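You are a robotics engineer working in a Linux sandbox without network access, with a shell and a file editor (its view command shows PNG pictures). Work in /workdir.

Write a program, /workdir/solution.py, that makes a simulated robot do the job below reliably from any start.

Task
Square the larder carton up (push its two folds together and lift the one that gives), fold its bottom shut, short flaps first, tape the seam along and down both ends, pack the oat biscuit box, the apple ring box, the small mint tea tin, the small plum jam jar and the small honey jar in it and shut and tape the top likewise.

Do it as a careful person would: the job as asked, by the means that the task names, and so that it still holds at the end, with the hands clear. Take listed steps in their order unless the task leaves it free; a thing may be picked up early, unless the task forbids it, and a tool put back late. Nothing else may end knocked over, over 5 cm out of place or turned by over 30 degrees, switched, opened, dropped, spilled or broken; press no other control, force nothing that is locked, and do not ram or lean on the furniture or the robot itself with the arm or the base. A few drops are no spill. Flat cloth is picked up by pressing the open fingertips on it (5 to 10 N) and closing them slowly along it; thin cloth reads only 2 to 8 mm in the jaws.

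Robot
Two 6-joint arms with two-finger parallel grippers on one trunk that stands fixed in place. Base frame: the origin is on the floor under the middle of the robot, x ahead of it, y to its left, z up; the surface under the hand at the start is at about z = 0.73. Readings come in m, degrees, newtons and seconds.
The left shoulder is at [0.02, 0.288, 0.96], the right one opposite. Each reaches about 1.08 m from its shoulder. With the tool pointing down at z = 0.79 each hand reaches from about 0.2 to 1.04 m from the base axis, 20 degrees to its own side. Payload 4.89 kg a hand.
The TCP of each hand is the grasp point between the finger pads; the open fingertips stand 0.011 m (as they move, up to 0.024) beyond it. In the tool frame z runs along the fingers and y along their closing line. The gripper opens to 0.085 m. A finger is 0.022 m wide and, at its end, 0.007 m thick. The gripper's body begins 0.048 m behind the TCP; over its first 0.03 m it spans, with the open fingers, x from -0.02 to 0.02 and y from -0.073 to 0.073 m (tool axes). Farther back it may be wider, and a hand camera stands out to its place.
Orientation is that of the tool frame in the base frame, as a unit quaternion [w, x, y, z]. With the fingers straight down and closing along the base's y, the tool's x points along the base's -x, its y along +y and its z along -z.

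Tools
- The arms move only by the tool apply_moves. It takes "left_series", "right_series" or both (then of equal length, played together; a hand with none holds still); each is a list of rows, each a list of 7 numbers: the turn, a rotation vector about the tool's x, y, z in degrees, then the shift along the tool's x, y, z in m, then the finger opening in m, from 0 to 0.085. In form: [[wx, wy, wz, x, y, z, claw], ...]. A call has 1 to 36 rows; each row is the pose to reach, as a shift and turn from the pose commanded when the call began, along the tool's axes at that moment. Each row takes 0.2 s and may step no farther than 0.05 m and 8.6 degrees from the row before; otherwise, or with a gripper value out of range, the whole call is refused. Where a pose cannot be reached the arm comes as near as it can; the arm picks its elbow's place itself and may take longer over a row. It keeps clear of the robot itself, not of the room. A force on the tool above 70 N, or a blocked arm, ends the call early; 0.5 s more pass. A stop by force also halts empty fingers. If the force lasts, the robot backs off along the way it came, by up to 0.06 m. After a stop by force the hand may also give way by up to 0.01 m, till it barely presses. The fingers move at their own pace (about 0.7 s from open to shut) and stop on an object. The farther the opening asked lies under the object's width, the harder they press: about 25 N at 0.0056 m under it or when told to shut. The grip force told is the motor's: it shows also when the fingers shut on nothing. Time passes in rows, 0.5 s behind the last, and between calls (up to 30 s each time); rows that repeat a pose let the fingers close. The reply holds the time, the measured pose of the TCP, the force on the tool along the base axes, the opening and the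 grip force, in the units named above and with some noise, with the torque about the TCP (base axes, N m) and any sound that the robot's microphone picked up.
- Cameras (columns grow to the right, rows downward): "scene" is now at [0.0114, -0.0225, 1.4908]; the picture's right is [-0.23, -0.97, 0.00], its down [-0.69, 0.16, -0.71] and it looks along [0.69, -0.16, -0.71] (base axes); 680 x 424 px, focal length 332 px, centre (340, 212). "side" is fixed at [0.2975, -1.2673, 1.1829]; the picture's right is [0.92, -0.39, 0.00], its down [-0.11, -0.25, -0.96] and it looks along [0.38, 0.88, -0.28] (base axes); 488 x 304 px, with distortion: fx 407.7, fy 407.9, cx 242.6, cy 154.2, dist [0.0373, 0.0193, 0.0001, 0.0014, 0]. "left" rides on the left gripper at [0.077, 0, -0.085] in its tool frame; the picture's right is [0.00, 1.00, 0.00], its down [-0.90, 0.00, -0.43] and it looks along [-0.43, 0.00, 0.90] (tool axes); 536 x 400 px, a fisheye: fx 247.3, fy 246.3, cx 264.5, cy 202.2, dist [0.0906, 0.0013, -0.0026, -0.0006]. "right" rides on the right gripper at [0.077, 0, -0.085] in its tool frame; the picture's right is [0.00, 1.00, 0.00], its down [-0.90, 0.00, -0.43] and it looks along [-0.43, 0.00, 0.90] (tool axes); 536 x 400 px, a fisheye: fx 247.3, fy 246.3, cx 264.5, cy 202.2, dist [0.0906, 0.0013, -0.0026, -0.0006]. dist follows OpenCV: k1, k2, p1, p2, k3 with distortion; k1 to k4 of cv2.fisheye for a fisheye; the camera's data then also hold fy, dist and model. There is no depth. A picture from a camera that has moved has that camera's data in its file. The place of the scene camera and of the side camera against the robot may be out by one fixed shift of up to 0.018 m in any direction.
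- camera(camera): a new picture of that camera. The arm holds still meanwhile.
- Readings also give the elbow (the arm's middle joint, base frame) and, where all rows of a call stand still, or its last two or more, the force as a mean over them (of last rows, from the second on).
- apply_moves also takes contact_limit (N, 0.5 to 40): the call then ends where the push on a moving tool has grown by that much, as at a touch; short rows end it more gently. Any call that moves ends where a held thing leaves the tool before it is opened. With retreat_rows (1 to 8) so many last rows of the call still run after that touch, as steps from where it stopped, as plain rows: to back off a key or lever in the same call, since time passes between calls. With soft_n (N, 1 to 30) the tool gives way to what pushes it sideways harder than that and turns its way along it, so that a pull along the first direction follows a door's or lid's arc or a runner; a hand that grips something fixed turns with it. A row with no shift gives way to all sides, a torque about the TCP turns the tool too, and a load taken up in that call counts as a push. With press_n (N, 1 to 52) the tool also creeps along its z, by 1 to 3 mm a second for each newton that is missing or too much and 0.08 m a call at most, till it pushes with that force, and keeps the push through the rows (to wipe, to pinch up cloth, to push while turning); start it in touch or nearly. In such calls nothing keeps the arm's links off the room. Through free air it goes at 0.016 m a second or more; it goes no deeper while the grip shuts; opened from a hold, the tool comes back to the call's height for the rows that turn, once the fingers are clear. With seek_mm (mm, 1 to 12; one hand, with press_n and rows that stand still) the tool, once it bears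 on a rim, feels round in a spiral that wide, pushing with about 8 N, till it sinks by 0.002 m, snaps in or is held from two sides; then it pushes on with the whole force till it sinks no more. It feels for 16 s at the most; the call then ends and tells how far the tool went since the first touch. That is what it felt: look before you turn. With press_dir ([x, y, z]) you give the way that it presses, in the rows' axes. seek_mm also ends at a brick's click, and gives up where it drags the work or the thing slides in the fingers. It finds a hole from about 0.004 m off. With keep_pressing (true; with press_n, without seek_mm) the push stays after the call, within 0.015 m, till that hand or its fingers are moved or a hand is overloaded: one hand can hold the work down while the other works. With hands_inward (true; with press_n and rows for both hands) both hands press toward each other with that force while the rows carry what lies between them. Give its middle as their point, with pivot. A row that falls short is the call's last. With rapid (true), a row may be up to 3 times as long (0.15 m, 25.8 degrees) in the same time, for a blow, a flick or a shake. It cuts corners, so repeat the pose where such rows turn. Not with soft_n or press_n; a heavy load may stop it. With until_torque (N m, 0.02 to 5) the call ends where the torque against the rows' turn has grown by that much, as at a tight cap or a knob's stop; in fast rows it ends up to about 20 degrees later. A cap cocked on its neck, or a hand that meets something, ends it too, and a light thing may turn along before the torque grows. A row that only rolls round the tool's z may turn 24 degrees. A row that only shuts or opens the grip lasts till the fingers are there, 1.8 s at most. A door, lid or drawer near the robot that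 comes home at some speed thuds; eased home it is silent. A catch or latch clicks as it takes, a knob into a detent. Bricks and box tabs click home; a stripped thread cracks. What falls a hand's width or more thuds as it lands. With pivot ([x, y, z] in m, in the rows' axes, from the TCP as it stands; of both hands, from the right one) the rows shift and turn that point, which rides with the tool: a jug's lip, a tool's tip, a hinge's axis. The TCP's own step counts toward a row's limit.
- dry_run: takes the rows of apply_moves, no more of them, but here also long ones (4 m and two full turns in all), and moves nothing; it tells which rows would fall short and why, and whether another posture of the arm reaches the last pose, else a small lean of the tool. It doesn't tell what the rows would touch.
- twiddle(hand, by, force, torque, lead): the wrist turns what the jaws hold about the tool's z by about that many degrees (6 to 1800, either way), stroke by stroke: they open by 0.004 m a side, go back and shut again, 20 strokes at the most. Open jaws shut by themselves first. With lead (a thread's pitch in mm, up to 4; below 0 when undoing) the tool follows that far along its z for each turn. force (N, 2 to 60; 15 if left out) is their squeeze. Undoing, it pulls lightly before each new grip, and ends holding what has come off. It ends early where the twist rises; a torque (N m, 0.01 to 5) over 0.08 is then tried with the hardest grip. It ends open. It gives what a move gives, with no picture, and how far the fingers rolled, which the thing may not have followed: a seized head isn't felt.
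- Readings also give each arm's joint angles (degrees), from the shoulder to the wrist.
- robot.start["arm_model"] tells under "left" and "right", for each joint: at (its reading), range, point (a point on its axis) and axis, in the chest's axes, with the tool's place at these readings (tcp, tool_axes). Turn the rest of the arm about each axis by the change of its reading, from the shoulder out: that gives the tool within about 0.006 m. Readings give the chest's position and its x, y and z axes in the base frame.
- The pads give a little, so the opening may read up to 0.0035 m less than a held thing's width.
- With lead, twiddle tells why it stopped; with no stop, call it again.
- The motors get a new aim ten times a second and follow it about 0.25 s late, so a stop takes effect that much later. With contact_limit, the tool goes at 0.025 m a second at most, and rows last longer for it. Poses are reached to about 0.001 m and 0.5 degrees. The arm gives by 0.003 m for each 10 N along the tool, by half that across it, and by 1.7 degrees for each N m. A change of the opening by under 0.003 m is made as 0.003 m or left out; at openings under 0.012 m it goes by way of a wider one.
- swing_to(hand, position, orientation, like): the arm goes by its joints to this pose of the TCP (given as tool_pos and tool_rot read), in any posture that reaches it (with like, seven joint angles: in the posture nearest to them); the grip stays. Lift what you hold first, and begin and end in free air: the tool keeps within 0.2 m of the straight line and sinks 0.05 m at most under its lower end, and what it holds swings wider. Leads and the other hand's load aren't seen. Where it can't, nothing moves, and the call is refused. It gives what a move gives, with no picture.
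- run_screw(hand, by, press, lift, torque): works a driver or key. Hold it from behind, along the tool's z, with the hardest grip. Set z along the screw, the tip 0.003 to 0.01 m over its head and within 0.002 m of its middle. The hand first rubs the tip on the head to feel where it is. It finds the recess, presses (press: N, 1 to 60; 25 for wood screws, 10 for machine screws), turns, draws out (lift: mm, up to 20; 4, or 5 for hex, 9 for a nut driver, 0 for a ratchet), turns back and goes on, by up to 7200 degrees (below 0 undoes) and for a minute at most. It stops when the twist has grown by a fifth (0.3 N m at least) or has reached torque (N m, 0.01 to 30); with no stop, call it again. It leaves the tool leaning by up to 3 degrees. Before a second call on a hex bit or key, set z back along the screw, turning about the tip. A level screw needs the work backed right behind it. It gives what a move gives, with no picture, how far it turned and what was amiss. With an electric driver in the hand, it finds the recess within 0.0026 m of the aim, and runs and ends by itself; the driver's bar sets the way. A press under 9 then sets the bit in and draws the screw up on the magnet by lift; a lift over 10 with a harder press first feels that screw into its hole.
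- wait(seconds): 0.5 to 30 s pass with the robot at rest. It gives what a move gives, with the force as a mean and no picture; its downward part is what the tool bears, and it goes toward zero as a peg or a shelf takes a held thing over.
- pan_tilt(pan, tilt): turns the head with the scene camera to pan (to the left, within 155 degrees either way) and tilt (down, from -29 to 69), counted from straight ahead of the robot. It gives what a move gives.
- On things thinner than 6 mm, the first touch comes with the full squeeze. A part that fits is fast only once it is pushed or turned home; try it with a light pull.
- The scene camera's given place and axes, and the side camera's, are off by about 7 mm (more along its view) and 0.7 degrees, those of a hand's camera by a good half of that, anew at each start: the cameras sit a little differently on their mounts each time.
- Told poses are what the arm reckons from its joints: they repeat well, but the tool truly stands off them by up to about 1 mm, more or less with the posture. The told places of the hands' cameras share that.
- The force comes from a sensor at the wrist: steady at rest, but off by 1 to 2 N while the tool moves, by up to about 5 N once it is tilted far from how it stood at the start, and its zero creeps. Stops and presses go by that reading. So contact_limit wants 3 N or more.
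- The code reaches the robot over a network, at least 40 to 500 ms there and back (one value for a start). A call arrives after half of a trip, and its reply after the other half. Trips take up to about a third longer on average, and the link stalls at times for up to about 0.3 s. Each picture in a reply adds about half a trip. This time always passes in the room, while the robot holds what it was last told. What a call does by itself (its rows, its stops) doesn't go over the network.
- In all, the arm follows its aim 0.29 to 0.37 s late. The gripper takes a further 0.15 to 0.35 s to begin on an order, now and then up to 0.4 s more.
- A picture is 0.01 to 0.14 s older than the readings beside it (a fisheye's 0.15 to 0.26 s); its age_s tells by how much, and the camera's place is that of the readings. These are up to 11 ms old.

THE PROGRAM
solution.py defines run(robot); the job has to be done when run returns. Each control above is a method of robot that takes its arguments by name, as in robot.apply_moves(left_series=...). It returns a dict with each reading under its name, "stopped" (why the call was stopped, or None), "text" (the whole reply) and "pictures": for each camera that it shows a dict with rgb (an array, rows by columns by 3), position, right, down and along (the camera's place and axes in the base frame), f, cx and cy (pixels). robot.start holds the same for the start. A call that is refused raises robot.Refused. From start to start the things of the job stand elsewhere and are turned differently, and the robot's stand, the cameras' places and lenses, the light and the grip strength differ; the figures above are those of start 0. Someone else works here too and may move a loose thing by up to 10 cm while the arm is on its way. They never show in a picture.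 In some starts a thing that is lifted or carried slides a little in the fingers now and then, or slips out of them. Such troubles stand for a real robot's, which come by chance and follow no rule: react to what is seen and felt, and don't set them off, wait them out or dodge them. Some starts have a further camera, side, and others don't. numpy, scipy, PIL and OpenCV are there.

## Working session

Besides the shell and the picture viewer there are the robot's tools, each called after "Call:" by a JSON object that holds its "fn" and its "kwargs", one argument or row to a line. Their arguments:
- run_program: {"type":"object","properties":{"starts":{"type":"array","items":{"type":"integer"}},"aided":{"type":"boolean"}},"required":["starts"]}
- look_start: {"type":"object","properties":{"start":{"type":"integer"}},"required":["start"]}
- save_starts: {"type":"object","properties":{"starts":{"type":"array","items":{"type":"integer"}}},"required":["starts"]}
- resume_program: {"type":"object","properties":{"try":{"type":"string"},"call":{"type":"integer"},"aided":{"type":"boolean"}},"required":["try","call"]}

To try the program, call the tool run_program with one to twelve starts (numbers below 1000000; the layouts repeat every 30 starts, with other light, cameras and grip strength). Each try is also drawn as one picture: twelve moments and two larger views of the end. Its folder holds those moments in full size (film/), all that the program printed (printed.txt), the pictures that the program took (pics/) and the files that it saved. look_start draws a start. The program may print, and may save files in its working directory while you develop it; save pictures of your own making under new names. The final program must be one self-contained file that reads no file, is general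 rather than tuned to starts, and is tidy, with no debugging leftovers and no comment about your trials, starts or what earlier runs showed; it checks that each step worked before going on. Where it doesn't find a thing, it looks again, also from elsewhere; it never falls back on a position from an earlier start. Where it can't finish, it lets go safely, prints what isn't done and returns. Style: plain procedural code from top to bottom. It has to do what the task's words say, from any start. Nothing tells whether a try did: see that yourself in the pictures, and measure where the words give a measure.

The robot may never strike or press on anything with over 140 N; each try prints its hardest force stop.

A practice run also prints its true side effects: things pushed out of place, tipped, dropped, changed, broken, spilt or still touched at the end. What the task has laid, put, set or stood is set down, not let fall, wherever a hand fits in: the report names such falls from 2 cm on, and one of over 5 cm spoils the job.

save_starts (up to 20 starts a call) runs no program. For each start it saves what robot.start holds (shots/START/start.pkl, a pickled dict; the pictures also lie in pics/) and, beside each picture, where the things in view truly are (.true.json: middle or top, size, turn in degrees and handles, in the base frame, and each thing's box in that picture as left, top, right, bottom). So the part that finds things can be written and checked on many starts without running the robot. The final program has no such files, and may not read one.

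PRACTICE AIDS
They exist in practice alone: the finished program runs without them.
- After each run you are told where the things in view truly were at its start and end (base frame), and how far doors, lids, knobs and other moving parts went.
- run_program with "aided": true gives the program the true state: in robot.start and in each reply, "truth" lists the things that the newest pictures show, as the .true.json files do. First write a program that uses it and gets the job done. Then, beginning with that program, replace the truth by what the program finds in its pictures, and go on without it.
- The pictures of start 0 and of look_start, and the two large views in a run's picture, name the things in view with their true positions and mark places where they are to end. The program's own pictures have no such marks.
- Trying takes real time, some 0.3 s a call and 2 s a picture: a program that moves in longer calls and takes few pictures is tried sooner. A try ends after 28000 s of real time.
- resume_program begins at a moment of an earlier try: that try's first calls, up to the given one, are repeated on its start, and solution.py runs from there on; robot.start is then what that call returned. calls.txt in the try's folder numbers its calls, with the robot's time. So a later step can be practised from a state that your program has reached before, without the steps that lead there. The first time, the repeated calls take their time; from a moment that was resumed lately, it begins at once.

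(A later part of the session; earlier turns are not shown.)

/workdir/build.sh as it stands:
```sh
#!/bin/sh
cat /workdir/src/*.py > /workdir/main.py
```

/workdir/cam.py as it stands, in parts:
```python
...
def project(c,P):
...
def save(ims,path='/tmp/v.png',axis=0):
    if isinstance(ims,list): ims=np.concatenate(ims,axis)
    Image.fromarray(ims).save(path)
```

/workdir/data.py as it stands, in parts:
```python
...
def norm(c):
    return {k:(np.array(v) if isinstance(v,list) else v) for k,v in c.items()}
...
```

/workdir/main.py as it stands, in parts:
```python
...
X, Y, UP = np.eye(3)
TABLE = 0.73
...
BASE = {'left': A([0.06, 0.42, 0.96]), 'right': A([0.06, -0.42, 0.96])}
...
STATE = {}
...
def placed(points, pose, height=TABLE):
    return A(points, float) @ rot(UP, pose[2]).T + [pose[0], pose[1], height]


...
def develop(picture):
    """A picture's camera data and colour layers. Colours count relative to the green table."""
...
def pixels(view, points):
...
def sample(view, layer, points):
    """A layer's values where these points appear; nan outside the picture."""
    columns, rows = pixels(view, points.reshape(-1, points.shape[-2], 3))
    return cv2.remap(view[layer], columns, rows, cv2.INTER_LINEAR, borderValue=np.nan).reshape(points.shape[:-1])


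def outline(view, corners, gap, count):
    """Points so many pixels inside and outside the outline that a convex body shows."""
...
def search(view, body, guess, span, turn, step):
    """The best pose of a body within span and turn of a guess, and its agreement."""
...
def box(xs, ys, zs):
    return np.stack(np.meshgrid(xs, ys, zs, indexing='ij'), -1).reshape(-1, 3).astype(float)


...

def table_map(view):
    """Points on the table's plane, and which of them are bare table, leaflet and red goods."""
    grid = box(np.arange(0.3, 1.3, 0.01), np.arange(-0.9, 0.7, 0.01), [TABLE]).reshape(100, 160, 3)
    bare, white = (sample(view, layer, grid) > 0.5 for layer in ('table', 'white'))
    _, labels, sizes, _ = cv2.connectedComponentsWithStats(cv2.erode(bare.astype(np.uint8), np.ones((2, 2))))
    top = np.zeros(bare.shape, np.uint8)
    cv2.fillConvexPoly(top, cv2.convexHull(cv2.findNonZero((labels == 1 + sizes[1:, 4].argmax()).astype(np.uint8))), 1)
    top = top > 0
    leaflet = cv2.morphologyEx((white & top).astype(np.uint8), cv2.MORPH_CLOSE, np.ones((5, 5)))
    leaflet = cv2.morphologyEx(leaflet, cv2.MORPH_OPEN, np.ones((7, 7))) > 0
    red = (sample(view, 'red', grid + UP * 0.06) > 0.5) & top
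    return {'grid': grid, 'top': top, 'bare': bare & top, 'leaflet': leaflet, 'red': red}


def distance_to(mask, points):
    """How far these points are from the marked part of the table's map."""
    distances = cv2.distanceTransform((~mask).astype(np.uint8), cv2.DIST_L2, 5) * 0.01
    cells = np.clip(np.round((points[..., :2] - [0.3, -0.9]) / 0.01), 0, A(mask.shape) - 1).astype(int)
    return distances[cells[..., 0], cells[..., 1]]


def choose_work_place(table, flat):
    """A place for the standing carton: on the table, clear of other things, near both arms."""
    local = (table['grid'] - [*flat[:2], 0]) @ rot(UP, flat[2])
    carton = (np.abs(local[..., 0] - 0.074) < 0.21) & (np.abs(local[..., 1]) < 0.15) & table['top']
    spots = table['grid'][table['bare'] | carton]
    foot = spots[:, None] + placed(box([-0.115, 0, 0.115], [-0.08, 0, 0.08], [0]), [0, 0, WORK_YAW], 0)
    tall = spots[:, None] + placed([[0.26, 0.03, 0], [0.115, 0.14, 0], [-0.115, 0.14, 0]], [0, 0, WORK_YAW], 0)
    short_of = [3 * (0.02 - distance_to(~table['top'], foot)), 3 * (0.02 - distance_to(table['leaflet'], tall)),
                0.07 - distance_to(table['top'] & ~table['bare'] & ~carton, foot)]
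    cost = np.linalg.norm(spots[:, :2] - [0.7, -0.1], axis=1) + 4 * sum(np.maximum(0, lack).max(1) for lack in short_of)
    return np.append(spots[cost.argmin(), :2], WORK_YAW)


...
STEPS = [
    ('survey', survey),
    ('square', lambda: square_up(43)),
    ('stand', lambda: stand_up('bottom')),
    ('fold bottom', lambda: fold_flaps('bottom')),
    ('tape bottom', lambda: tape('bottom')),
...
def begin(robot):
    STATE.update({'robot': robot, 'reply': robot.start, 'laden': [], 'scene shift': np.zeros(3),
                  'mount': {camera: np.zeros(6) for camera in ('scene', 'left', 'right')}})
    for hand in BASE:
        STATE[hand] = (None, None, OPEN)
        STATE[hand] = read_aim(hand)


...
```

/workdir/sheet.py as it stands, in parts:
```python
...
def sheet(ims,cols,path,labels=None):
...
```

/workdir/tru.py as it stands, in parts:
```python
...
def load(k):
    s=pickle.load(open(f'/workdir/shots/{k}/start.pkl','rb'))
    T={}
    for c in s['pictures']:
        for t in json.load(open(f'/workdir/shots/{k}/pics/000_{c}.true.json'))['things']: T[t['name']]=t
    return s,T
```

```bash
cd /workdir && cat src/e_tape.py src/f_pack.py src/g_run.py
```

```text
# ---------------------------------------------------------------- taping

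def tool_in_gun(slant):
    return frame([sin(slant), 0, -cos(slant)], X)


def find_gun():
    guess = STATE['gun']
    for swivel in (20, -80, 150, 35):
        view = look('right', placed([0, 0, 0.05], guess), 0.27, swivel)
        pose, score = search(view, GUN, guess, 0.12, 40, 0.006)
        note('gun', pose, score, view=view, body=GUN)
        if score > 0.6 and np.linalg.norm(pose[:2] - guess[:2]) < 0.05:
            STATE['gun'] = pose
            return pose
        guess = pose if score > 0.6 else guess
    raise Failed('the tape gun is not to be seen')


def gun_lift(pose, slant, grip):
    """Aims that tip the gun up on its nose, drawing it nearer as far as the reach needs, and lift it."""
    start = placed(grip, pose, TABLE + GUN_MIDDLE)
    home = level(BASE['right'] - start)

    def way(pull):
        aims = []
        for angle in np.linspace(0, 65, 25):
            gun = rot(UP, pose[2]) @ rot(Y, angle)
            height = TABLE - (gun @ (GUN_NOSE - grip))[2]
            aims.append((A([*start[:2], height]) + home * pull * angle / 65, gun @ tool_in_gun(slant), 0.0))
        hanging = rot(UP, pose[2]) @ rot(Y, 90) @ tool_in_gun(slant)
        spot = BASE['right'] - 0.52 * home
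        return aims + [shifted(aims[-1], 0.03 * UP + 0.01 * home), (A([*spot[:2], TABLE + 0.31]), hanging, 0.0)]
    return way(first_in_reach('right', np.arange(0, 0.25, 0.02), way))


def swivel_to(axes):
    """Turn the right hand about the upright to about these axes, the way round that its wrist allows."""
    position, now, opening = STATE['right']
    ahead = np.degrees(np.arctan2(axes[1, 1], axes[0, 1]) - np.arctan2(now[1, 1], now[0, 1])) % 360

    def way(angle):
        return [(position, rot(UP, part) @ now, opening) for part in np.linspace(0, angle, 30)]
    move('right', *way(first_in_reach('right', sorted((ahead, ahead - 360), key=abs), way)))


def take_gun():
    pose = find_gun()
    for twist in (0, 4, -4, 8, -8):
        try:
            way = gun_lift(pose + [0, 0, twist], GUN_SLANT, GUN_GRIP)
            break
        except Failed:
            continue
    else:
        raise Failed('the tape gun is out of reach')
    grasp = placed(GUN_GRIP, pose, TABLE + GUN_MIDDLE), way[0][1], 0.05
    travel('right', shifted(grasp, -0.07 * grasp[1][:, 2] + 0.02 * UP), 0.95)
    move('right', shifted(grasp, -0.04 * grasp[1][:, 2]), grasp, step=0.01, hold=2)
    width = set_jaws('right', 0)
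    note('gun grip', width, force('right'))
    if not 0.015 < width < 0.027:
        raise Failed('the gun\'s handle is not in the jaws')
    STATE['gun'] = pose + [0, 0, twist]
    STATE['laden'] = ['right']
    move('right', *way, step=0.02, hold=2)


def gun_in_hand():
    """The slant of the tool against the gun and the gripped point, from the picture of the roll's hub."""
    view = snap('right')
    position, axes, _ = read_aim('right')

    def score(v, gap):
        gun = axes @ tool_in_gun(v[0]).T
        return np.mean([contrast(view, layer, position + (corners - [0, 0, GUN_MIDDLE] - v[1:]) @ gun.T, gap) for layer, corners in GUN[::2]])
    fit = np.append(GUN_SLANT, GUN_GRIP)
    for gap in (16, 6, 2):
        fit = polish(lambda v: score(v, gap), fit, gap * A([0.2, 4e-4, 2e-4, 4e-4]))
    note('in hand', fit[0], fit[1:] * 1000, score(fit, 3))
    if score(fit, 3) < 0.4:
        raise Failed('the tape gun is not in the hand')
    return fit[0], fit[1:]


def return_gun():
    way = gun_lift(STATE['gun'], *gun_in_hand())[::-1]
    move('right', (way[0][0], *STATE['right'][1:]), step=0.03)
    swivel_to(way[0][1])
    move('right', *way, step=0.02, hold=1)
    note('gun down', force('right'))
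    STATE['laden'] = []
    set_jaws('right', 0.05)
    nudge('right', -0.06 * STATE['right'][1][:, 2] + 0.02 * UP, step=0.02)


def hold_flaps(pose, end):
    """Press both long flaps shut with the left hand's open fingers, near its end of the seam."""
    ex = axes_of(pose)[0]

    def holder(lean, up):
        point = placed([-0.07, 0, LONG_CREASE + CARD + up], pose, MIDDLE[end])
        return tip_at(point, frame(sin(lean) * ex - cos(lean) * UP, UP), 0.056, (-0.011, 0))

    lean = first_in_reach('left', range(40, 60, 3), lambda a: [holder(a, 0.08), holder(a, 0)])
    travel('left', holder(lean, 0.08), hold=1)
    unloaded = force('left')
    move('left', holder(lean, 0), step=0.01)
    move('left', holder(lean, -0.012), step=0.003, hold=2)
    expect_push('left', unloaded, 10, 35, 'long flaps held')


def hold_beside_seam(pose, end):
    """Move the left hand off the seam, onto the carton's far edge, leaning out of the gun's way."""
    def holder(bearing, up):
        point = placed([-0.055, 0.062, LONG_CREASE + CARD + up], pose, MIDDLE[end])
        toward = rot(UP, pose[2] - bearing) @ X
        axes = frame(sin(48) * toward - cos(48) * UP, np.cross(UP, toward))
        return tip_at(point, axes, 0, (0, -0.007 * np.sign(axes[2, 1])))

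    bearing = first_in_reach('left', range(50, 15, -4), lambda a: [holder(a, 0.02), holder(a, 0)])
    nudge('left', 0.02 * UP, step=0.005)
    move('left', holder(bearing, 0.02), step=0.02, hold=2)
    unloaded = force('left')
    move('left', holder(bearing, -0.009), step=0.004, hold=2)
    expect_push('left', unloaded, 12, 40, 'carton held')


def tape_seam(pose, end):
    """Roll one strip up the far end wall, along the seam and down the near end wall, and cut it."""
    ex, ey = axes_of(pose)
    wall = HALF_X + CARD + ROLLER_RADIUS

    def roller(x, z, lean):
        nose = -cos(lean) * UP + sin(lean) * ex
        gun = np.column_stack([nose, np.cross(-ey, nose), -ey])
        return placed([x, 0, LONG_CREASE + CARD + z], pose, MIDDLE[end]) + gun @ (grip - ROLLER), gun @ tool_in_gun(slant), 0.0

    slant, grip = GUN_SLANT, GUN_GRIP
    swivel_to(roller(0, 0, 0)[1])
    slant, grip = gun_in_hand()
    move('right', roller(wall + 0.02, 0.0, 0), roller(wall + 0.012, -0.06, 0), step=0.03, hold=2)
    unloaded = force('right')
    move('right', roller(wall - 0.02, -0.06, 0), step=0.003, hold=3)
    note('first wall', force('right') - unloaded, force('left'))
    rise = [roller(wall - 0.02 + 0.005 * (cos(angle) - 1), -0.012 + 0.017 * sin(angle), 0) for angle in (0, 30, 60, 90)]
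    move('right', *rise, roller(0.085, 0.005, 10), step=0.004, hold=2)
    note('top', force('right') - unloaded, force('left'))
    move('right', roller(0.025, 0.004, 10), step=0.004, hold=2)
    note('top', force('right') - unloaded, force('left'))
    hold_beside_seam(pose, end)
    checkpoint('half', pose=pose, slant=slant, grip=grip, unloaded=unloaded)
    move('right', roller(-0.06, 0.002, 25), roller(-0.105, -0.001, 42), step=0.004, hold=2)
    note('top end', force('right') - unloaded, force('left'))
    corner = [roller(-HALF_X - CARD - 0.001 * sin(angle), -0.002 - 0.01 * angle / 90, 45) for angle in (0, 45, 90)]
    move('right', *corner, step=0.002, hold=2)
    note('corner', force('right') - unloaded, force('left'))
    move('right', roller(-wall + 0.012, -0.06, 45), step=0.004, hold=2)
    note('last wall', force('right') - unloaded, force('left'))
    for lean in (38, 31, 24):
        move('right', roller(-wall + 0.012, -0.06, lean), turn=2, hold=2)
        note('cut', lean, force('right') - unloaded, force('left'))
    move('right', roller(-wall - 0.03, -0.06, 30), step=0.005, hold=2)
    note('off', force('right') - unloaded)
    move('right', roller(-wall - 0.035, 0.06, 15), step=0.015, hold=1)
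    note('up', force('right') - unloaded)
    nudge('right', -0.15 * ey, step=0.03)
    nudge('left', 0.03 * UP, step=0.01)


def tape(end):
    pose, _ = find_carton(standing_carton(end, 90, 46))
    park('right')
    hold_flaps(pose, end)
    take_gun()
    tape_seam(pose, end)
    park('left')
    return_gun()


# ---------------------------------------------------------------- packing

def blocks_around(goods, name):
    """The carton and the other goods as (middle, yaw, half sizes)."""
    carton = STATE['carton']
    blocks = [(placed([0, 0, 0.09], carton), carton[2], A([HALF_X + 0.012, HALF_Y + 0.012, 0.09]))]
    for other, (pose, stand, _) in goods.items():
        if other != name:
            half = A(GOODS[other][:3]) / 2 * ([0.9, 0.9, 1] if GOODS[other][3] else 1)
            blocks.append((placed([0, 0, stand + half[2]], pose), pose[2], half))
    return blocks


def room(aim, blocks):
    """The least gap between the hand's outermost points and these blocks."""
    half = aim[2] / 2
    points = np.vstack([box([-0.011, 0.011], [-half - 0.011, half + 0.011], [0.015]), box([-0.012, 0.012], [-half - 0.031, half + 0.031], [-0.028]),
                        box([-0.018, 0.018], [-0.07, 0.07], [-0.08]), box([-0.058, 0.06, 0.1], [-0.018, 0.018], [-0.088, -0.115])])
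    points = aim[0] + points @ aim[1].T
    return min(np.linalg.norm(np.maximum(np.abs((points - middle) @ rot(UP, yaw)) - sizes, 0), axis=1).min() for middle, yaw, sizes in blocks)


def grasp_of(name, pose, stand, yaw, lean):
    width, height = GOODS[name][1:3]
    axes = frame(-UP, rot(UP, yaw) @ X) @ rot(Y, -lean)
    position, _, _ = tip_at(placed([0, 0, stand + height - 0.018], pose), axes, width)
    return position, axes, width + 0.02


def choose_grasp(hand, name, pose, stand, leans, blocks):
    """The (yaw, lean) with room for the hand and the least lean, or None."""
    length, width, _, is_round = GOODS[name][:4]
    options = []
    for yaw in pose[2] + np.arange(0, 360, 15 if is_round else 90 if length == width else 180):
        for lean in leans:
            aim = grasp_of(name, pose, stand, yaw, lean)
            if reaches(hand, aim, shifted(aim, 0.08 * UP)) and room(aim, blocks) > 0.004:
                options.append((min(room(aim, blocks), 0.015) - 3e-4 * abs(lean) - 1e-5 * abs(joints_for(hand, *aim[:2])[5]), yaw, lean))
    return max(options)[1:] if options else None


def packing_leans(name):
    """Leans about the jaws' closing line that keep the hand's body inside the end flaps."""
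    return (12, 18, 24) if GOODS[name][4] else (-8, -13, -18)


def look_at_goods(names):
    """Poses of the goods still to pack; the first one named must be among them."""
    for swivel in (35, -80, 150):
        view = look('right', placed([0, 0, 0.06], STATE['goods']), 0.26, swivel)
        goods = find_goods(view, names, STATE['goods'], 0.22)
        note('goods', {n: (np.round(g[0], 4).tolist(), g[1], round(float(g[2]), 2)) for n, g in goods.items()})
        if names[0] in goods:
            return goods
    raise Failed(f'the {names[0]} is not to be seen')


def pick(hand, name, goods, leans):
    """Grip one of the goods after a last close look. Gives its foot's place in the tool's axes and the lean."""
    blocks = blocks_around(goods, name)
    pose, stand, _ = goods[name]
    choice = choose_grasp(hand, name, pose, stand, leans, blocks)
    yaw, lean = choice
    travel(hand, (*shifted(grasp_of(name, pose, stand, yaw, lean), 0.08 * UP)[:2], OPEN), hold=2)
    view = snap(hand)
    seen, score = search(view, top_of(name, stand), pose, 0.012, 0 if GOODS[name][3] else 5, 0.002)
    note('close look', name, seen, seen - pose, score, view=view, body=top_of(name, stand))
    if score < 0.5:
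        raise Failed(f'the {name} is no longer where it was')
    if hand == 'right':
        yaw, pose = yaw + (0 if GOODS[name][3] else seen[2] - pose[2]), seen
    grasp = grasp_of(name, pose, stand, yaw, lean)
    move(hand, shifted(grasp, 0.035 * UP), step=0.02)
    if move(hand, grasp, step=0.005, touch=8):
        raise Failed(f'the fingers met something on the way to the {name}')
    width = set_jaws(hand, GOODS[name][1] - 0.008)
    note('grip', width, STATE['reply'][hand + '_grip_force'])
    if abs(width - GOODS[name][1]) > 0.0065:
        raise Failed(f'the {name} is not in the jaws')
    STATE['laden'] = [hand]
    nudge(hand, 0.08 * UP, step=0.015)
    return grasp[1].T @ (placed([0, 0, stand], pose) - grasp[0]), lean


def let_go(hand, name):
    STATE['laden'] = []
    set_jaws(hand, GOODS[name][1] + 0.006)


def put_in_carton(name, foot, lean):
    """Lower it with the hand tipped toward the middle, so that the knuckles clear the long flaps."""
    pose = STATE['carton']
    ex, ey = axes_of(pose)
    width, height, _, x, side = GOODS[name][1:]
    axes = rot(ex, 13 * side) @ frame(-UP, ex if x <= 0 else -ex) @ rot(Y, -lean)
    y = side * (0.022 + (height - 0.018) * sin(13))
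    aim = placed([x, y, width / 2 * sin(13)], pose, FLOOR) - axes @ foot, axes, STATE['right'][2]
    travel('right', shifted(aim, 0.19 * UP), hold=1)
    if move('right', shifted(aim, 0.012 * UP), step=0.006, touch=6):
        raise Failed(f'the {name} met something on the way into the carton')
    nudge('right', side * 0.003 * ey)
    touched = nudge('right', -0.022 * UP, step=0.002, touch=4)
    note('set', name, touched, STATE['right'][0] - aim[0], force('right'))
    if not touched:
        raise Failed(f'the floor was not felt under the {name}')
    let_go('right', name)
    nudge('right', 0.025 * UP, step=0.005)
    move('right', shifted(STATE['right'], 0.02 * UP - side * 0.003 * ey), shifted(STATE['right'], 0.15 * UP - side * 0.003 * ey), step=0.02)


def bring_nearer(name, goods):
    """Set one of the goods down on bare table where the right hand can take it for packing."""
    table = table_map(next(scene_views()))
    blocks = blocks_around(goods, name)
    pose, stand, _ = goods[name]
    spots = table['grid'][::2, ::2].reshape(-1, 3)
    spots = spots[(distance_to(~table['bare'], spots) > 0.055) & (np.linalg.norm(spots - BASE['right'], axis=1) < 0.95)]
    spots = spots[np.argsort(np.linalg.norm(spots[:, :2] - pose[:2], axis=1))]
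    leans = (0, 8, -8, 16, -16, 24, -24, 32, -32)
    for hand in ('left', 'right'):
        choice = choose_grasp(hand, name, pose, stand, leans, blocks)
        for spot, turn in ((spot, turn) for spot in spots[:150] for turn in (0, 45, -45, 90, -90)) if choice else ():
            there = np.append(spot[:2], pose[2] + turn)
            aim = grasp_of(name, there, 0, choice[0] + turn, choice[1])
            if reaches(hand, aim, shifted(aim, 0.1 * UP)) and room(aim, blocks) > 0.015 and all(
                    choose_grasp('right', name, there + [0.01, 0.01, error], 0, packing_leans(name), blocks) for error in (-5, 5)):
                pick(hand, name, goods, leans)
                travel(hand, (aim[0] + 0.02 * UP, aim[1], STATE[hand][2]), 1.0)
                if not nudge(hand, -0.035 * UP, step=0.002, touch=4):
                    raise Failed(f'the table was not felt under the {name}')
                let_go(hand, name)
                nudge(hand, 0.08 * UP, step=0.015)
                park('left')
                return there
    raise Failed(f'the {name} is out of reach')


def pack(names):
    name = names[0]
    find_carton(standing_carton('top'))
    goods = look_at_goods(names)
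    if not choose_grasp('right', name, *goods[name][:2], packing_leans(name), blocks_around(goods, name)):
        spot = bring_nearer(name, goods)
        goods.update(find_goods(look('right', placed([0, 0, 0.06], spot), 0.24), [name], spot, 0.03))
    put_in_carton(name, *pick('right', name, goods, packing_leans(name)))


# ---------------------------------------------------------------- the job

def survey():
    calibrate()
    STATE['gun'] = find_on_table('tape gun', GUN, 0, 180)
    table = table_map(snap('scene'))
    STATE['work'] = choose_work_place(table, STATE['carton'])
    STATE['goods'] = np.append(table['grid'][table['red']].mean(0)[:2], 0)
    note('survey', STATE['gun'], STATE['work'], STATE['goods'])


STEPS = [
    ('survey', survey),
    ('square', lambda: square_up(43)),
    ('stand', lambda: stand_up('bottom')),
    ('fold bottom', lambda: fold_flaps('bottom')),
    ('tape bottom', lambda: tape('bottom')),
    ('tip over', tip_over),
    ('stand upright', lambda: stand_up('top')),
    *[('pack ' + name, lambda i=i: pack(list(GOODS)[i:])) for i, name in enumerate(GOODS)],
    ('fold top', lambda: fold_flaps('top')),
    ('tape top', lambda: tape('top')),
    ('park', lambda: park('left', 'right')),
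]


def begin(robot):
    STATE.update({'robot': robot, 'reply': robot.start, 'laden': [], 'scene shift': np.zeros(3),
                  'mount': {camera: np.zeros(6) for camera in ('scene', 'left', 'right')}})
    for hand in BASE:
        STATE[hand] = (None, None, OPEN)
        STATE[hand] = read_aim(hand)


def note(*args, **kw):
    pass


def checkpoint(*args, **kw):
    pass
```

View /workdir/start0/pics/000_scene.png

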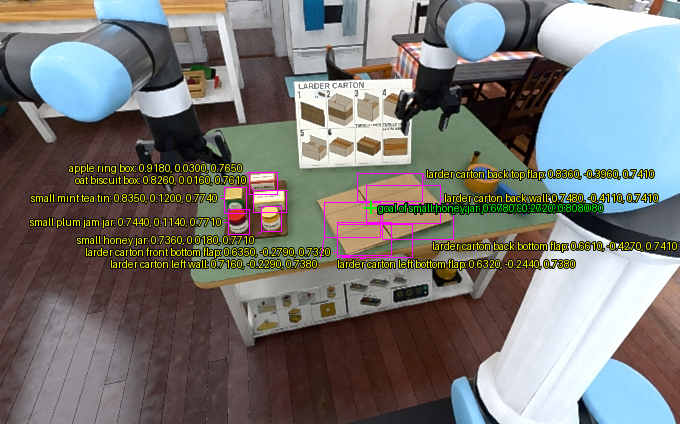

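```bash
cd /workdir && cat cam.py tru.py show.py data.py sheet.py && sed -n 1,200p vis.py | grep -n "def " && ls /tmp/*.py 2>/dev/null; ls shots/0 shots/0/* | head -30; nproc; free -g
```

```text
import numpy as np, cv2, json, glob
from PIL import Image
A=np.array
def loadpic(path):
    d=json.load(open(path.replace('.png','.json')))
    d={k:(A(v) if isinstance(v,list) else v) for k,v in d.items()}
    d['rgb']=np.array(Image.open(path).convert('RGB')); return d
def pic(run,name):
    r=sorted(glob.glob(f'/workdir/runs/{run}*'))[-1]
    return loadpic(sorted(glob.glob(f'{r}/pics/{name}*.png'))[0])
def project(c,P):
    P=np.asarray(P,float); q=(P-c['position'])@np.column_stack([c['right'],c['down'],c['along']])
    x,y,z=q[...,0],q[...,1],q[...,2]
    fy=c.get('fy',c['f'])
    if c.get('model')=='fisheye':
        r=np.hypot(x,y)+1e-12; t=np.arctan2(r,z); k=c['dist']; t2=t*t
        s=t*(1+t2*(k[0]+t2*(k[1]+t2*(k[2]+t2*k[3]))))/r
        u,v=x*s,y*s
    else:
        u,v=x/z,y/z
        if 'dist' in c:
            k=c['dist']; r2=u*u+v*v; f=1+k[0]*r2+k[1]*r2*r2+k[4]*r2**3
            u,v=u*f+2*k[2]*u*v+k[3]*(r2+2*u*u),v*f+k[2]*(r2+2*v*v)+2*k[3]*u*v
    return np.stack([c['cx']+c['f']*u,c['cy']+fy*v],-1)
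def ray(c,uv):
    uv=np.asarray(uv,float); u=(uv[...,0]-c['cx'])/c['f']; v=(uv[...,1]-c['cy'])/c.get('fy',c['f'])
    if c.get('model')=='fisheye':
        rd=np.hypot(u,v)+1e-12; t=rd.copy(); k=c['dist']
        for _ in range(12):
            t2=t*t; t=rd/(1+t2*(k[0]+t2*(k[1]+t2*(k[2]+t2*k[3]))))
        d=np.stack([u/rd*np.sin(t),v/rd*np.sin(t),np.cos(t)],-1)
    else:
        d=np.stack([u,v,np.ones_like(u)],-1); d/=np.linalg.norm(d,axis=-1,keepdims=True)
    return d@np.vstack([c['right'],c['down'],c['along']])
def plane_view(c,o,ex,ey,xr,yr,res,grid=None):
    xs=np.arange(xr[0],xr[1],res); ys=np.arange(yr[1],yr[0],-res)
    P=A(o)+xs[None,:,None]*A(ex)+ys[:,None,None]*A(ey)
    uv=project(c,P).astype(np.float32)
    im=cv2.remap(c['rgb'],uv[...,0],uv[...,1],cv2.INTER_CUBIC)
    if grid:
        ov=im.copy()
        for g in np.arange(np.ceil(xr[0]/grid),xr[1]/grid):
            x=int(round((g*grid-xr[0])/res)); cv2.line(ov,(x,0),(x,im.shape[0]),(255,255,255),1)
            if g%2==0: cv2.putText(im,f'{g*grid*1000:.0f}',(x+2,12),0,0.4,(0,0,0),1); cv2.putText(ov,f'{g*grid*1000:.0f}',(x+2,12),0,0.4,(0,0,0),1)
        for g in np.arange(np.ceil(yr[0]/grid),yr[1]/grid):
            y=int(round((yr[1]-g*grid)/res)); cv2.line(ov,(0,y),(im.shape[1],y),(255,255,255),1)
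            if g%2==0: cv2.putText(im,f'{g*grid*1000:.0f}',(2,y-2),0,0.4,(0,0,0),1); cv2.putText(ov,f'{g*grid*1000:.0f}',(2,y-2),0,0.4,(0,0,0),1)
        im=cv2.addWeighted(im,0.7,ov,0.3,0)
    return im
def save(ims,path='/tmp/v.png',axis=0):
    if isinstance(ims,list): ims=np.concatenate(ims,axis)
    Image.fromarray(ims).save(path)
import pickle,json,numpy as np
def load(k):
    s=pickle.load(open(f'/workdir/shots/{k}/start.pkl','rb'))
    T={}
    for c in s['pictures']:
        for t in json.load(open(f'/workdir/shots/{k}/pics/000_{c}.true.json'))['things']: T[t['name']]=t
    return s,T
import sys,glob,os
from sheet import *
# usage: show.py run cols scale pattern...
run=sorted(glob.glob(f'/workdir/runs/{sys.argv[1]}*'))[-1]
cols=int(sys.argv[2]); sc=float(sys.argv[3])
fs=[]
for pat in sys.argv[4:] or ['*']:
    fs+=sorted(glob.glob(f'{run}/pics/{pat}.png'))
if len(sys.argv)<=4: fs=[f for f in fs if not os.path.basename(f).startswith('000')]
fs=sorted(set(fs))
ims=[Image.open(f).convert('RGB') for f in fs]
ims=[i.resize((int(i.width*sc),int(i.height*sc)),Image.LANCZOS) for i in ims]
sheet(ims,cols,'/tmp/v.png',[os.path.basename(f)[:-4] for f in fs]); print(len(fs))
import pickle, glob, json, numpy as np
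from cam import *
from tru import load
def norm(c):
    return {k:(np.array(v) if isinstance(v,list) else v) for k,v in c.items()}
def looks(k):
    log,T=pickle.load(open(f'/workdir/runs/029_start{k}/looks.pkl','rb'))
    return [(t,cam,norm(c),r) for t,cam,c,r in log],T
KS=[3,7,9,19,26,28]
import pickle,sys,numpy as np
from PIL import Image,ImageDraw
def sheet(ims,cols,path,labels=None):
    w=max(i.width for i in ims);h=max(i.height for i in ims)
    rows=(len(ims)+cols-1)//cols
    S=Image.new('RGB',(w*cols,h*rows))
    for k,i in enumerate(ims):
        S.paste(i,((k%cols)*w,(k//cols)*h))
        if labels:
            d=ImageDraw.Draw(S); d.rectangle(((k%cols)*w,(k//cols)*h,(k%cols)*w+6*len(str(labels[k]))+6,(k//cols)*h+12),fill=(0,0,0)); d.text(((k%cols)*w+3,(k//cols)*h+1),str(labels[k]),fill=(255,255,0))
    S.save(path)
9:def pixels(view, points):
20:def sample(view, layer, points):
25:def develop(picture):
31:    def within(m, low, high, soft):
44:def outline(view, corners, gap, count=64):
62:def contrast(view, layer, inside, outside):
65:def placed(shape, pose):
68:def agreement(view, body, pose, gap):
71:def polish(cost, start, steps):
77:def search(view, body, guess, span, turn, step):
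93:def box(x, y, z):
96:def disc(x, y, radius, heights):
102:def draw(view, body, pose):
/tmp/h.py
shots/0/start.pkl

shots/0:
pics
start.pkl

shots/0/pics:
000_left.json
000_left.png
000_left.true.json
000_right.json
000_right.png
000_right.true.json
000_scene.json
000_scene.png
000_scene.true.json
000_side.json
000_side.png
000_side.true.json
2
               total        used        free      shared  buff/cache   available
Mem:               3           0           3           0           0           3
Swap:              0           0           0
```

```bash
cd /workdir && python - <<'EOF'
import re
s=open('src/c_find.py').read()
a=s.index('def table_map'); b=s.index('def distance_to')
s=s[:a]+'''def table_map(view):
    """Points on the table's plane, and which of them are table top, bare table, leaflet and red goods."""
    grid = box(np.arange(0.3, 1.3, 0.01), np.arange(-0.9, 0.7, 0.01), [TABLE]).reshape(100, 160, 3)
    bare, white = (sample(view, layer, grid) > 0.5 for layer in ('table', 'white'))
    _, labels, sizes, _ = cv2.connectedComponentsWithStats(cv2.erode(bare.astype(np.uint8), np.ones((2, 2))))
    large = (labels > 0) & (sizes[labels, 4] > 0.06 * sizes[1:, 4].max())
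    top = cv2.fillConvexPoly(np.zeros(bare.shape, np.uint8), cv2.convexHull(cv2.findNonZero(large.astype(np.uint8))), 1) > 0
    leaflet = cv2.morphologyEx((white & top).astype(np.uint8), cv2.MORPH_CLOSE, np.ones((9, 9)))
    leaflet = cv2.morphologyEx(leaflet, cv2.MORPH_OPEN, np.ones((9, 9))) > 0
    red = (sample(view, 'red', grid + UP * 0.06) > 0.5) & top
    return {'grid': grid, 'top': top, 'bare': bare & top, 'leaflet': leaflet, 'red': red}


'''+s[b:]
s=s.replace("short_of = [3 * (0.02 - distance_to(~table['top'], foot)), 3","short_of = [3 * (0.02 - distance_to(~table['top'], foot) + distance_to(table['top'], foot)), 3")
open('src/c_find.py','w').write(s)
EOF
./build.sh; cat > t_table.py <<'EOF'
import pickle, numpy as np, cv2, sys
from main import *
from tru import load
from data import norm
from sheet import sheet
from PIL import Image
C=pickle.load(open('coarse.pkl','rb'))
ims=[];W={};lab=[]
for k in range(30):
    s,T=load(k)
    v=develop(norm(s['pictures']['scene']))
    t=table_map(v)
    w=choose_work_place(t,C[k][0]); W[k]=w
    from cam import project
    uv=project(norm(s['pictures']['scene']),t['grid']).astype(np.float32)
    im=cv2.remap(s['pictures']['scene']['rgb'],uv[...,0],uv[...,1],cv2.INTER_LINEAR)
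    im[~t['top']]//=3
    im[t['leaflet']]=(im[t['leaflet']]*[1,.5,1]).astype(np.uint8)
    im=cv2.resize(im,None,fx=2,fy=2)
    P=placed([[-.113,-.078,0],[.113,-.078,0],[.113,.078,0],[-.113,.078,0]],w)
    cv2.polylines(im,[np.int32((P[:,[1,0]]-[-.9,.3])*200)],True,(255,0,0),1)
    g=np.median(t['grid'][t['red']],0)
    cv2.circle(im,tuple(np.int32((g[[1,0]]-[-.9,.3])*200).tolist()),4,(0,0,255),-1)
    ims.append(Image.fromarray(im[::-1,::-1][:170,20:]));lab.append(f'{k} {w[0]:.2f} {w[1]:.2f} D{np.linalg.norm(w[:2]-BASE["left"][:2]):.2f}')
sheet(ims,5,'/tmp/v.png',lab)
pickle.dump(W,open('work.pkl','wb'))
EOF
python t_table.py
```

```text
(no output)
```

View /tmp/v.png

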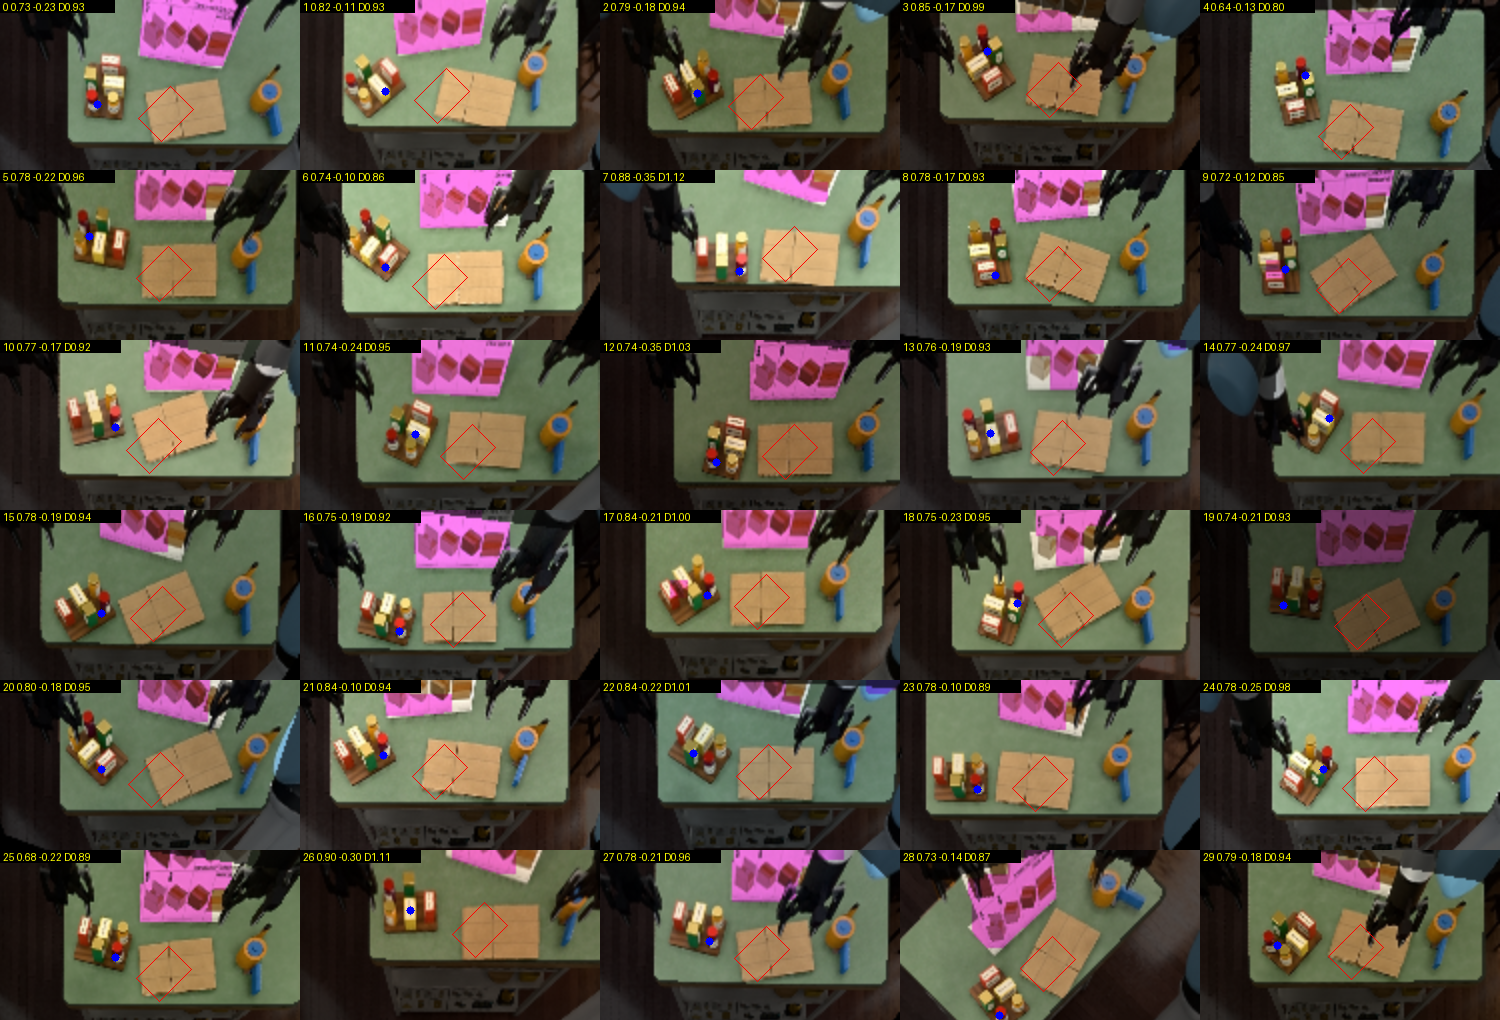

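```bash
cd /workdir && sed -n 1,30p exp_tape1.py; cat solution.py | head -30; ls runs/027_start6 runs/027_start6/pics | head -40; sed -n 100,120p vis.py; head -5 runs/027_start6/calls.txt; tail -3 runs/027_start6/calls.txt
```

```text
import sys, os
sys.path.insert(0, '/workdir')
from lib import *

def force(h): return A(S['r'][h + '_contact_force'])
def run(robot):
    init(robot)
    C = rot(UP, -89.5); ex, ey = C[:, 0], C[:, 1]
    M = A([0.704, -0.188, 0.91]); W = lambda x, y, z: M + C @ A([x, y, z])
    w = 0.05; R = frame(cs(50)[0] * ex - cs(50)[1] * UP, UP)
    hold = lambda z: W(-0.07, 0, z) + 0.011 * R[:, 0] - tipz(w) * R[:, 2]
    go('left', S['left'][0] + 0.05 * UP)
    print(ik('left', hold(0), R).round())
    jmove('left', hold(0.09), R, w); go('left', hold(0.0), step=0.01, hold=2); rep('hold'); hinges()
    go('left', hold(-0.01), step=0.003, hold=2); rep('hold'); hinges(); shot('left')
    g = A([0.775, -0.535, 0.759]); G = rot(UP, 0)
    grip = A([-0.053, -0.017, -0.002]); Rg = gun_tool(42)
    p = g + G @ grip
    go('right', A([0.62, -0.55, 1.1]))
    jmove('right', p + [0, 0, 0.15], G @ Rg)
    go('right', p + [0, 0, 0.06], w=0.045)
    go('right', p, step=0.01, hold=2)
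    go('right', w=0.0, hold=5); report('grip', 'right')
    def tilted(a):
        G2 = G @ rot([0, 1, 0], a)
        z = 0.73 - (G2 @ (A([0.153, -0.051, -0.029]) - grip))[2]
        return A([p[0], p[1], z]), G2 @ Rg, 0
    play([{'right': tilted(b)} for b in np.linspace(0, 65, 25)[1:]], hold=2)
    go('right', S['right'][0] + [0, 0, 0.1], step=0.015, hold=2); gun_in_hand()
    def at(x, z, lean):
import sys, os, pickle
sys.path.insert(0, '/workdir')
from lib import *

def run(robot):
    init(robot); log = []
    P = A([0.62, -0.16, 1.0])
    eye = A([0.62, 0.16, 1.10])
    p, R = look_pose(eye, P + [0, 0, 0.1], UP)
    print(ik('left', p, R))
    go('left', A([0.55, 0.3, 1.09]))
    jmove('left', p, R, 0.085)
    for yaw, w in ((0, 0.085), (0, 0.0), (90, 0.0), (90, 0.05), (90, 0.085), (-90, 0.085)):
        go('right', P, down(yaw), w, hold=5)
        c = shot('left'); log.append((yaw, w, c, measured('right')))
    pickle.dump(log, open('hand.pkl', 'wb'))
runs/027_start6:
calls.txt
film
film.png
pics
printed.txt
solution.py

runs/027_start6/pics:
147_scene.json
147_scene.png
151_scene.json
151_scene.png
153_scene.json
153_scene.png
154_left.json
154_left.png
163_right.json
163_right.png
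167_right.json
167_right.png
168_side.json
168_side.png
170_side.json
170_side.png
171_right.json
171_right.png
173_scene.json
173_scene.png
174_side.json
174_side.png
175_right.json
175_right.png
178_scene.json
178_scene.png
180_scene.json
180_scene.png
181_side.json
181_side.png
182_right.json
                  box([0.04, 0.259], [-0.1255, 0.1255], [0.0125]), box([0.259], [-0.1215, 0.1215], [0.005])]) - [0.074, 0, 0]

def draw(view, body, pose):
    im = view['rgb'].copy()
    for _, shape in body:
        c, r = pixels(view, outline(view, placed(shape, pose), 0, 120)[0])
        for a, b in zip(c, r): cv2.circle(im, (int(round(a)), int(round(b))), 0, (255, 0, 255), -1)
    return im
1 3.4 s apply_moves
2 5.5 s apply_moves
3 6.6 s apply_moves
4 8.9 s apply_moves
5 9.9 s apply_moves
147 296.1 s camera
148 296.3 s camera
149 296.6 s camera
```

```bash
cd /workdir && grep -n "def hinges" -A22 lib.py; grep -n "def shot" -A10 lib.py; tail -30 runs/027_start6/printed.txt | cut -c1-260
```

```text
195:def hinges(*cams, tag=''):
196-    T = {}
197-    for c in cams or ('scene',):
198-        shot(c); T.update(truth())
199-    print(f'<{tag}>', ' '.join(f"{''.join(w[0] for w in n.split()[2:])}={t['now']:.0f}" for n, t in sorted(T.items()) if 'now' in t),
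200-          *[(t['centre'], t['yaw'], t['tilt']) for n, t in T.items() if n == 'larder carton'])
201-    return T
202-
203-BASE = {'left': A([0.06, 0.42, 0.96]), 'right': A([0.06, -0.42, 0.96])}
204-def can(h, p, R, margin=4):
205-    q = ik(h, p, R)
206-    return q is not None and q[2] > 18 and np.all(q > LIM[:, 0] + margin) and np.all(q < LIM[:, 1] - margin)
207-def flat(v):
208-    return unit([v[0], v[1], 0])
209-def view_pose(h, target, az, height):
210-    out = flat(target - BASE[h]); side = rot(UP, az) @ out
211-    for pull in np.arange(0, 0.4, 0.02):
212-        eye = target + UP * height - out * pull
213-        Cv = frame(target - eye, side) @ rot([0, 1, 0], 10)
214-        p = eye - Cv @ CAM_POS
215-        if can(h, p, Cv): return p, Cv
216-def park(*hands):
217-    for h in hands:
84:def shot(cam):
85-    r = S['robot'].camera(camera=cam)
86-    S['shot'] = r
87-    return r['pictures'][cam]
88-
89-def truth(r=None):
90-    r = r or S['shot']
91-    t = r['truth']
92-    return {x['name']: x for x in (t['things'] if isinstance(t, dict) else t)}
93-
94-CAM_POS = A([0.077, 0, -0.085]); CAM_ALONG = unit([-0.43, 0, 0.903])
[ 20.  43.  75. 134.  53. 116.]
[hold] l F=[-0.1, -0.1, 9.0] e=[-0.2, -0.2, 4.6] r F=[-0.3, 1.0, 0.5] e=[-0.2, 0.0, 0.1]
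<> bbf=83 bw=90 fbf=83 ftf=2 lbf=89 ltf=-0 lw=90 rbf=89 rw=90 ([0.627, -0.189, 0.856], -90.0, 90)
[hold] l F=[-0.2, 0.0, 15.2] e=[0.5, -0.5, 7.5] r F=[-0.3, 0.9, 0.5] e=[-0.4, 0.1, 0.2]
<> bbf=90 bw=90 fbf=90 ftf=1 lbf=90 ltf=-0 lw=90 rbf=90 rw=90 ([0.627, -0.189, 0.856], -90.0, 90)
[grip] t=256.8 r p=[0.7218, -0.5522, 0.7569] err=[-0.2, -0.2, -0.1] F=[1.0, 0.9, -1.7] T=[-0.18, 0.08, -0.06] w=0.0221 g=42.3 q=[-30, 47, 117, 201, 71, 157]
gun in hand: theta 41.0 grip [-53.1 -17.5  -1.5] dy -17.0
[near] l F=[0.4, -0.3, 15.4] e=[0.8, -0.5, 7.5] r F=[-0.1, 1.0, -6.7] e=[0.3, -0.3, 0.3]
gun in hand: theta 42.0 grip [-52.3 -17.8  -0.9] dy -18.2
[press] l F=[-0.2, 3.0, 15.3] e=[0.8, 0.5, 7.3] r F=[1.4, -9.0, -6.0] e=[0.4, -4.1, 0.6]
[up] l F=[-0.4, 5.6, 15.9] e=[0.9, 1.7, 7.4] r F=[0.6, -7.8, -8.2] e=[-0.3, -3.6, -0.8] heard: rip, rip
<> bbf=90 bw=90 fbf=90 ftf=1 lbf=90 ltf=-0 lw=90 rbf=90 ([0.627, -0.187, 0.857], -90.0, 90)
[edge] l F=[0.5, 2.3, 15.3] e=[1.0, 0.4, 7.6] r F=[0.6, -0.2, -6.1] e=[0.0, -0.2, 0.1] heard: rip
[top] l F=[0.9, 1.9, 15.3] e=[0.9, 0.4, 7.6] r F=[-0.2, -0.3, 1.8] e=[-0.6, -0.1, 4.3]
<> bbf=90 bw=90 fbf=90 ftf=1 lbf=90 ltf=-0 lw=90 rbf=90 ([0.627, -0.188, 0.856], -90.0, 90)
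[top] l F=[0.9, 2.2, 14.9] e=[0.9, 0.4, 7.6] r F=[0.6, -0.9, 3.3] e=[-0.5, -0.5, 5.3] heard: rip, rip, rip
<> bbf=90 bw=90 fbf=90 ftf=1 lbf=90 ltf=-0 lw=90 rbf=90 ([0.627, -0.188, 0.856], -90.0, 90)
```

```bash
cd /workdir && python - <<'EOF'
s=open('src/g_run.py').read()
s=s.replace("""    STATE['goods'] = np.append(table['grid'][table['red']].mean(0)[:2], 0)
""","""    red = table['grid'][table['red']]
    STATE['goods'] = red[np.linalg.norm(red - np.median(red, 0), axis=1) < 0.25].mean(0) * [1, 1, 0]
""")
open('src/g_run.py','w').write(s)
EOF
cat > dev.py <<'EOF'
import sys, os, pickle, time, traceback, glob, re
sys.path.insert(0, '/workdir')
import numpy as np, cv2
from PIL import Image
import main as M
from main import STATE, A
np.set_printoptions(suppress=True, precision=4, linewidth=200)
D = {'n': 0, 'truth': {}, 'shots': {}, 'sounds': [], 'k': 0}

class Proxy:
    def __init__(self, robot):
        self.robot, self.start, self.Refused = robot, robot.start, robot.Refused
    def __getattr__(self, name):
        def call(**kw):
            r = getattr(self.robot, name)(**kw)
            if name != 'dry_run': D['n'] += 1
            D['t'] = r.get('time_s', D.get('t'))
            m = re.search(r'heard[^:]*: ?([^\n]*)', r.get('text', ''))
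            if m: D['sounds'].append(m.group(1)[:60])
            if r.get('stopped') and 'as much as' not in r['stopped']: print(f"  #{D['n']} STOP", r['stopped'][:200])
            if name == 'camera' and r.get('truth'):
                t = r['truth']; D['truth'] = {x['name']: x for x in (t['things'] if isinstance(t, dict) else t)}
            return r
        return call

def fmt(v):
    if isinstance(v, (float, np.floating)): return f'{v:.4g}' if abs(v) < 1 else f'{v:.1f}'
    if isinstance(v, np.ndarray): return '[' + ' '.join(fmt(float(np.round(x, 4))) for x in v.ravel()) + ']'
    if isinstance(v, (list, tuple)): return '(' + ' '.join(map(fmt, v)) + ')'
    if isinstance(v, dict): return '{' + ', '.join(f'{k[:5]}:{fmt(x)}' for k, x in v.items()) + '}'
    return str(v)

def hinges():
    T = D['truth']
    return ' '.join(f"{''.join(w[0] for w in n.split()[2:])}={t['now']:.0f}" for n, t in sorted(T.items()) if 'now' in t) + ' ' + \
        ' '.join(f"{t['centre']} {t['yaw']} {t['tilt']}" for n, t in T.items() if n == 'larder carton')

def overlay(view, body, pose):
    im = view['rgb'].copy()
    for _, shape in body:
        c, r = M.pixels(view, M.outline(view, M.placed(shape, pose), 0, 120)[0])
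        for a, b in zip(c, r): cv2.circle(im, (int(round(a)), int(round(b))), 0, (255, 0, 255), -1)
    return im

def shoot(*cams):
    for c in cams:
        if c in STATE['robot'].start.get('pictures', {}) or c != 'side':
            try: STATE['robot'].camera(camera=c)
            except Exception as e: print('no', c)
            if D['truth'] and c == 'scene': print('     truth', hinges())

def note(tag, *vals, view=None, body=None, pose=None, image=None):
    snd = (' heard: ' + ' | '.join(D['sounds'])) if D['sounds'] else ''
    D['sounds'] = []
    print(f"  #{D['n']} {D.get('t', 0):.0f}s {tag}:", *map(fmt, vals), snd, flush=True)
    if view is not None:
        if pose is None: pose = next(v for v in vals if isinstance(v, np.ndarray))
        image = overlay(view, body, pose)
        if D['truth'] and tag in ('carton',): print('     truth', hinges())
        for name in ['tape gun'] * (tag == 'gun') + [v for v in vals if isinstance(v, str)]:
            for n, t in D['truth'].items():
                if name in n and 'goal' not in n: print('     truth', n, t.get('centre'), t.get('yaw'))
    if image is not None:
        Image.fromarray(image).save(f"o_{D['n']:03d}_{tag.replace(' ', '_')}.png")
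    shoot(*D['shots'].get(tag, ()))

def checkpoint(tag, **kw):
    pickle.dump(({k: v for k, v in STATE.items() if k not in ('robot', 'reply')}, D['n'], D['k'], kw), open(f"state_{D['n']}.pkl", 'wb'))
    print(f"== {tag} (call {D['n']}, {D.get('t', 0):.0f}s, cpu {time.process_time():.0f})", flush=True)

develop = M.develop
M.develop = lambda p: dict(develop(p), rgb=p['rgb'])
M.note, M.checkpoint = note, checkpoint

def start(robot, resume=None, shots={}):
    M.begin(Proxy(robot)) if not resume else None
    D['shots'] = shots
    if resume:
        run, n = resume
        state, D['n'], D['k'], kw = pickle.load(open(glob.glob(f'/workdir/runs/{run}*/state_{n}.pkl')[0], 'rb'))
        STATE.update(state, robot=Proxy(robot), reply=robot.start)
        return kw

def steps(until=None):
    while D['k'] < len(M.STEPS):
        name, step = M.STEPS[D['k']]
        checkpoint(name)
        if name == until: return
        if not attempt(step): return
        D['k'] += 1
    checkpoint('end')

def attempt(step):
    try:
        step()
        return True
    except Exception:
        print(f"FAILED at #{D['n']}", traceback.format_exc()[-900:])
        shoot('scene', 'side', 'left', 'right')
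EOF
cat > solution.py <<'EOF'
import sys
sys.path.insert(0, '/workdir')
import dev

def run(robot):
    dev.start(robot, shots={'square': ['scene'], 'pinch': ['scene', 'side'], 'hanging': ['scene', 'side'], 'short flap': ['scene'], 'short flaps held': ['scene', 'side'], 'long flap shut': ['scene']})
    dev.steps('tape bottom')
EOF
./build.sh; python -c "import dev"
```

```text
(no output)
```

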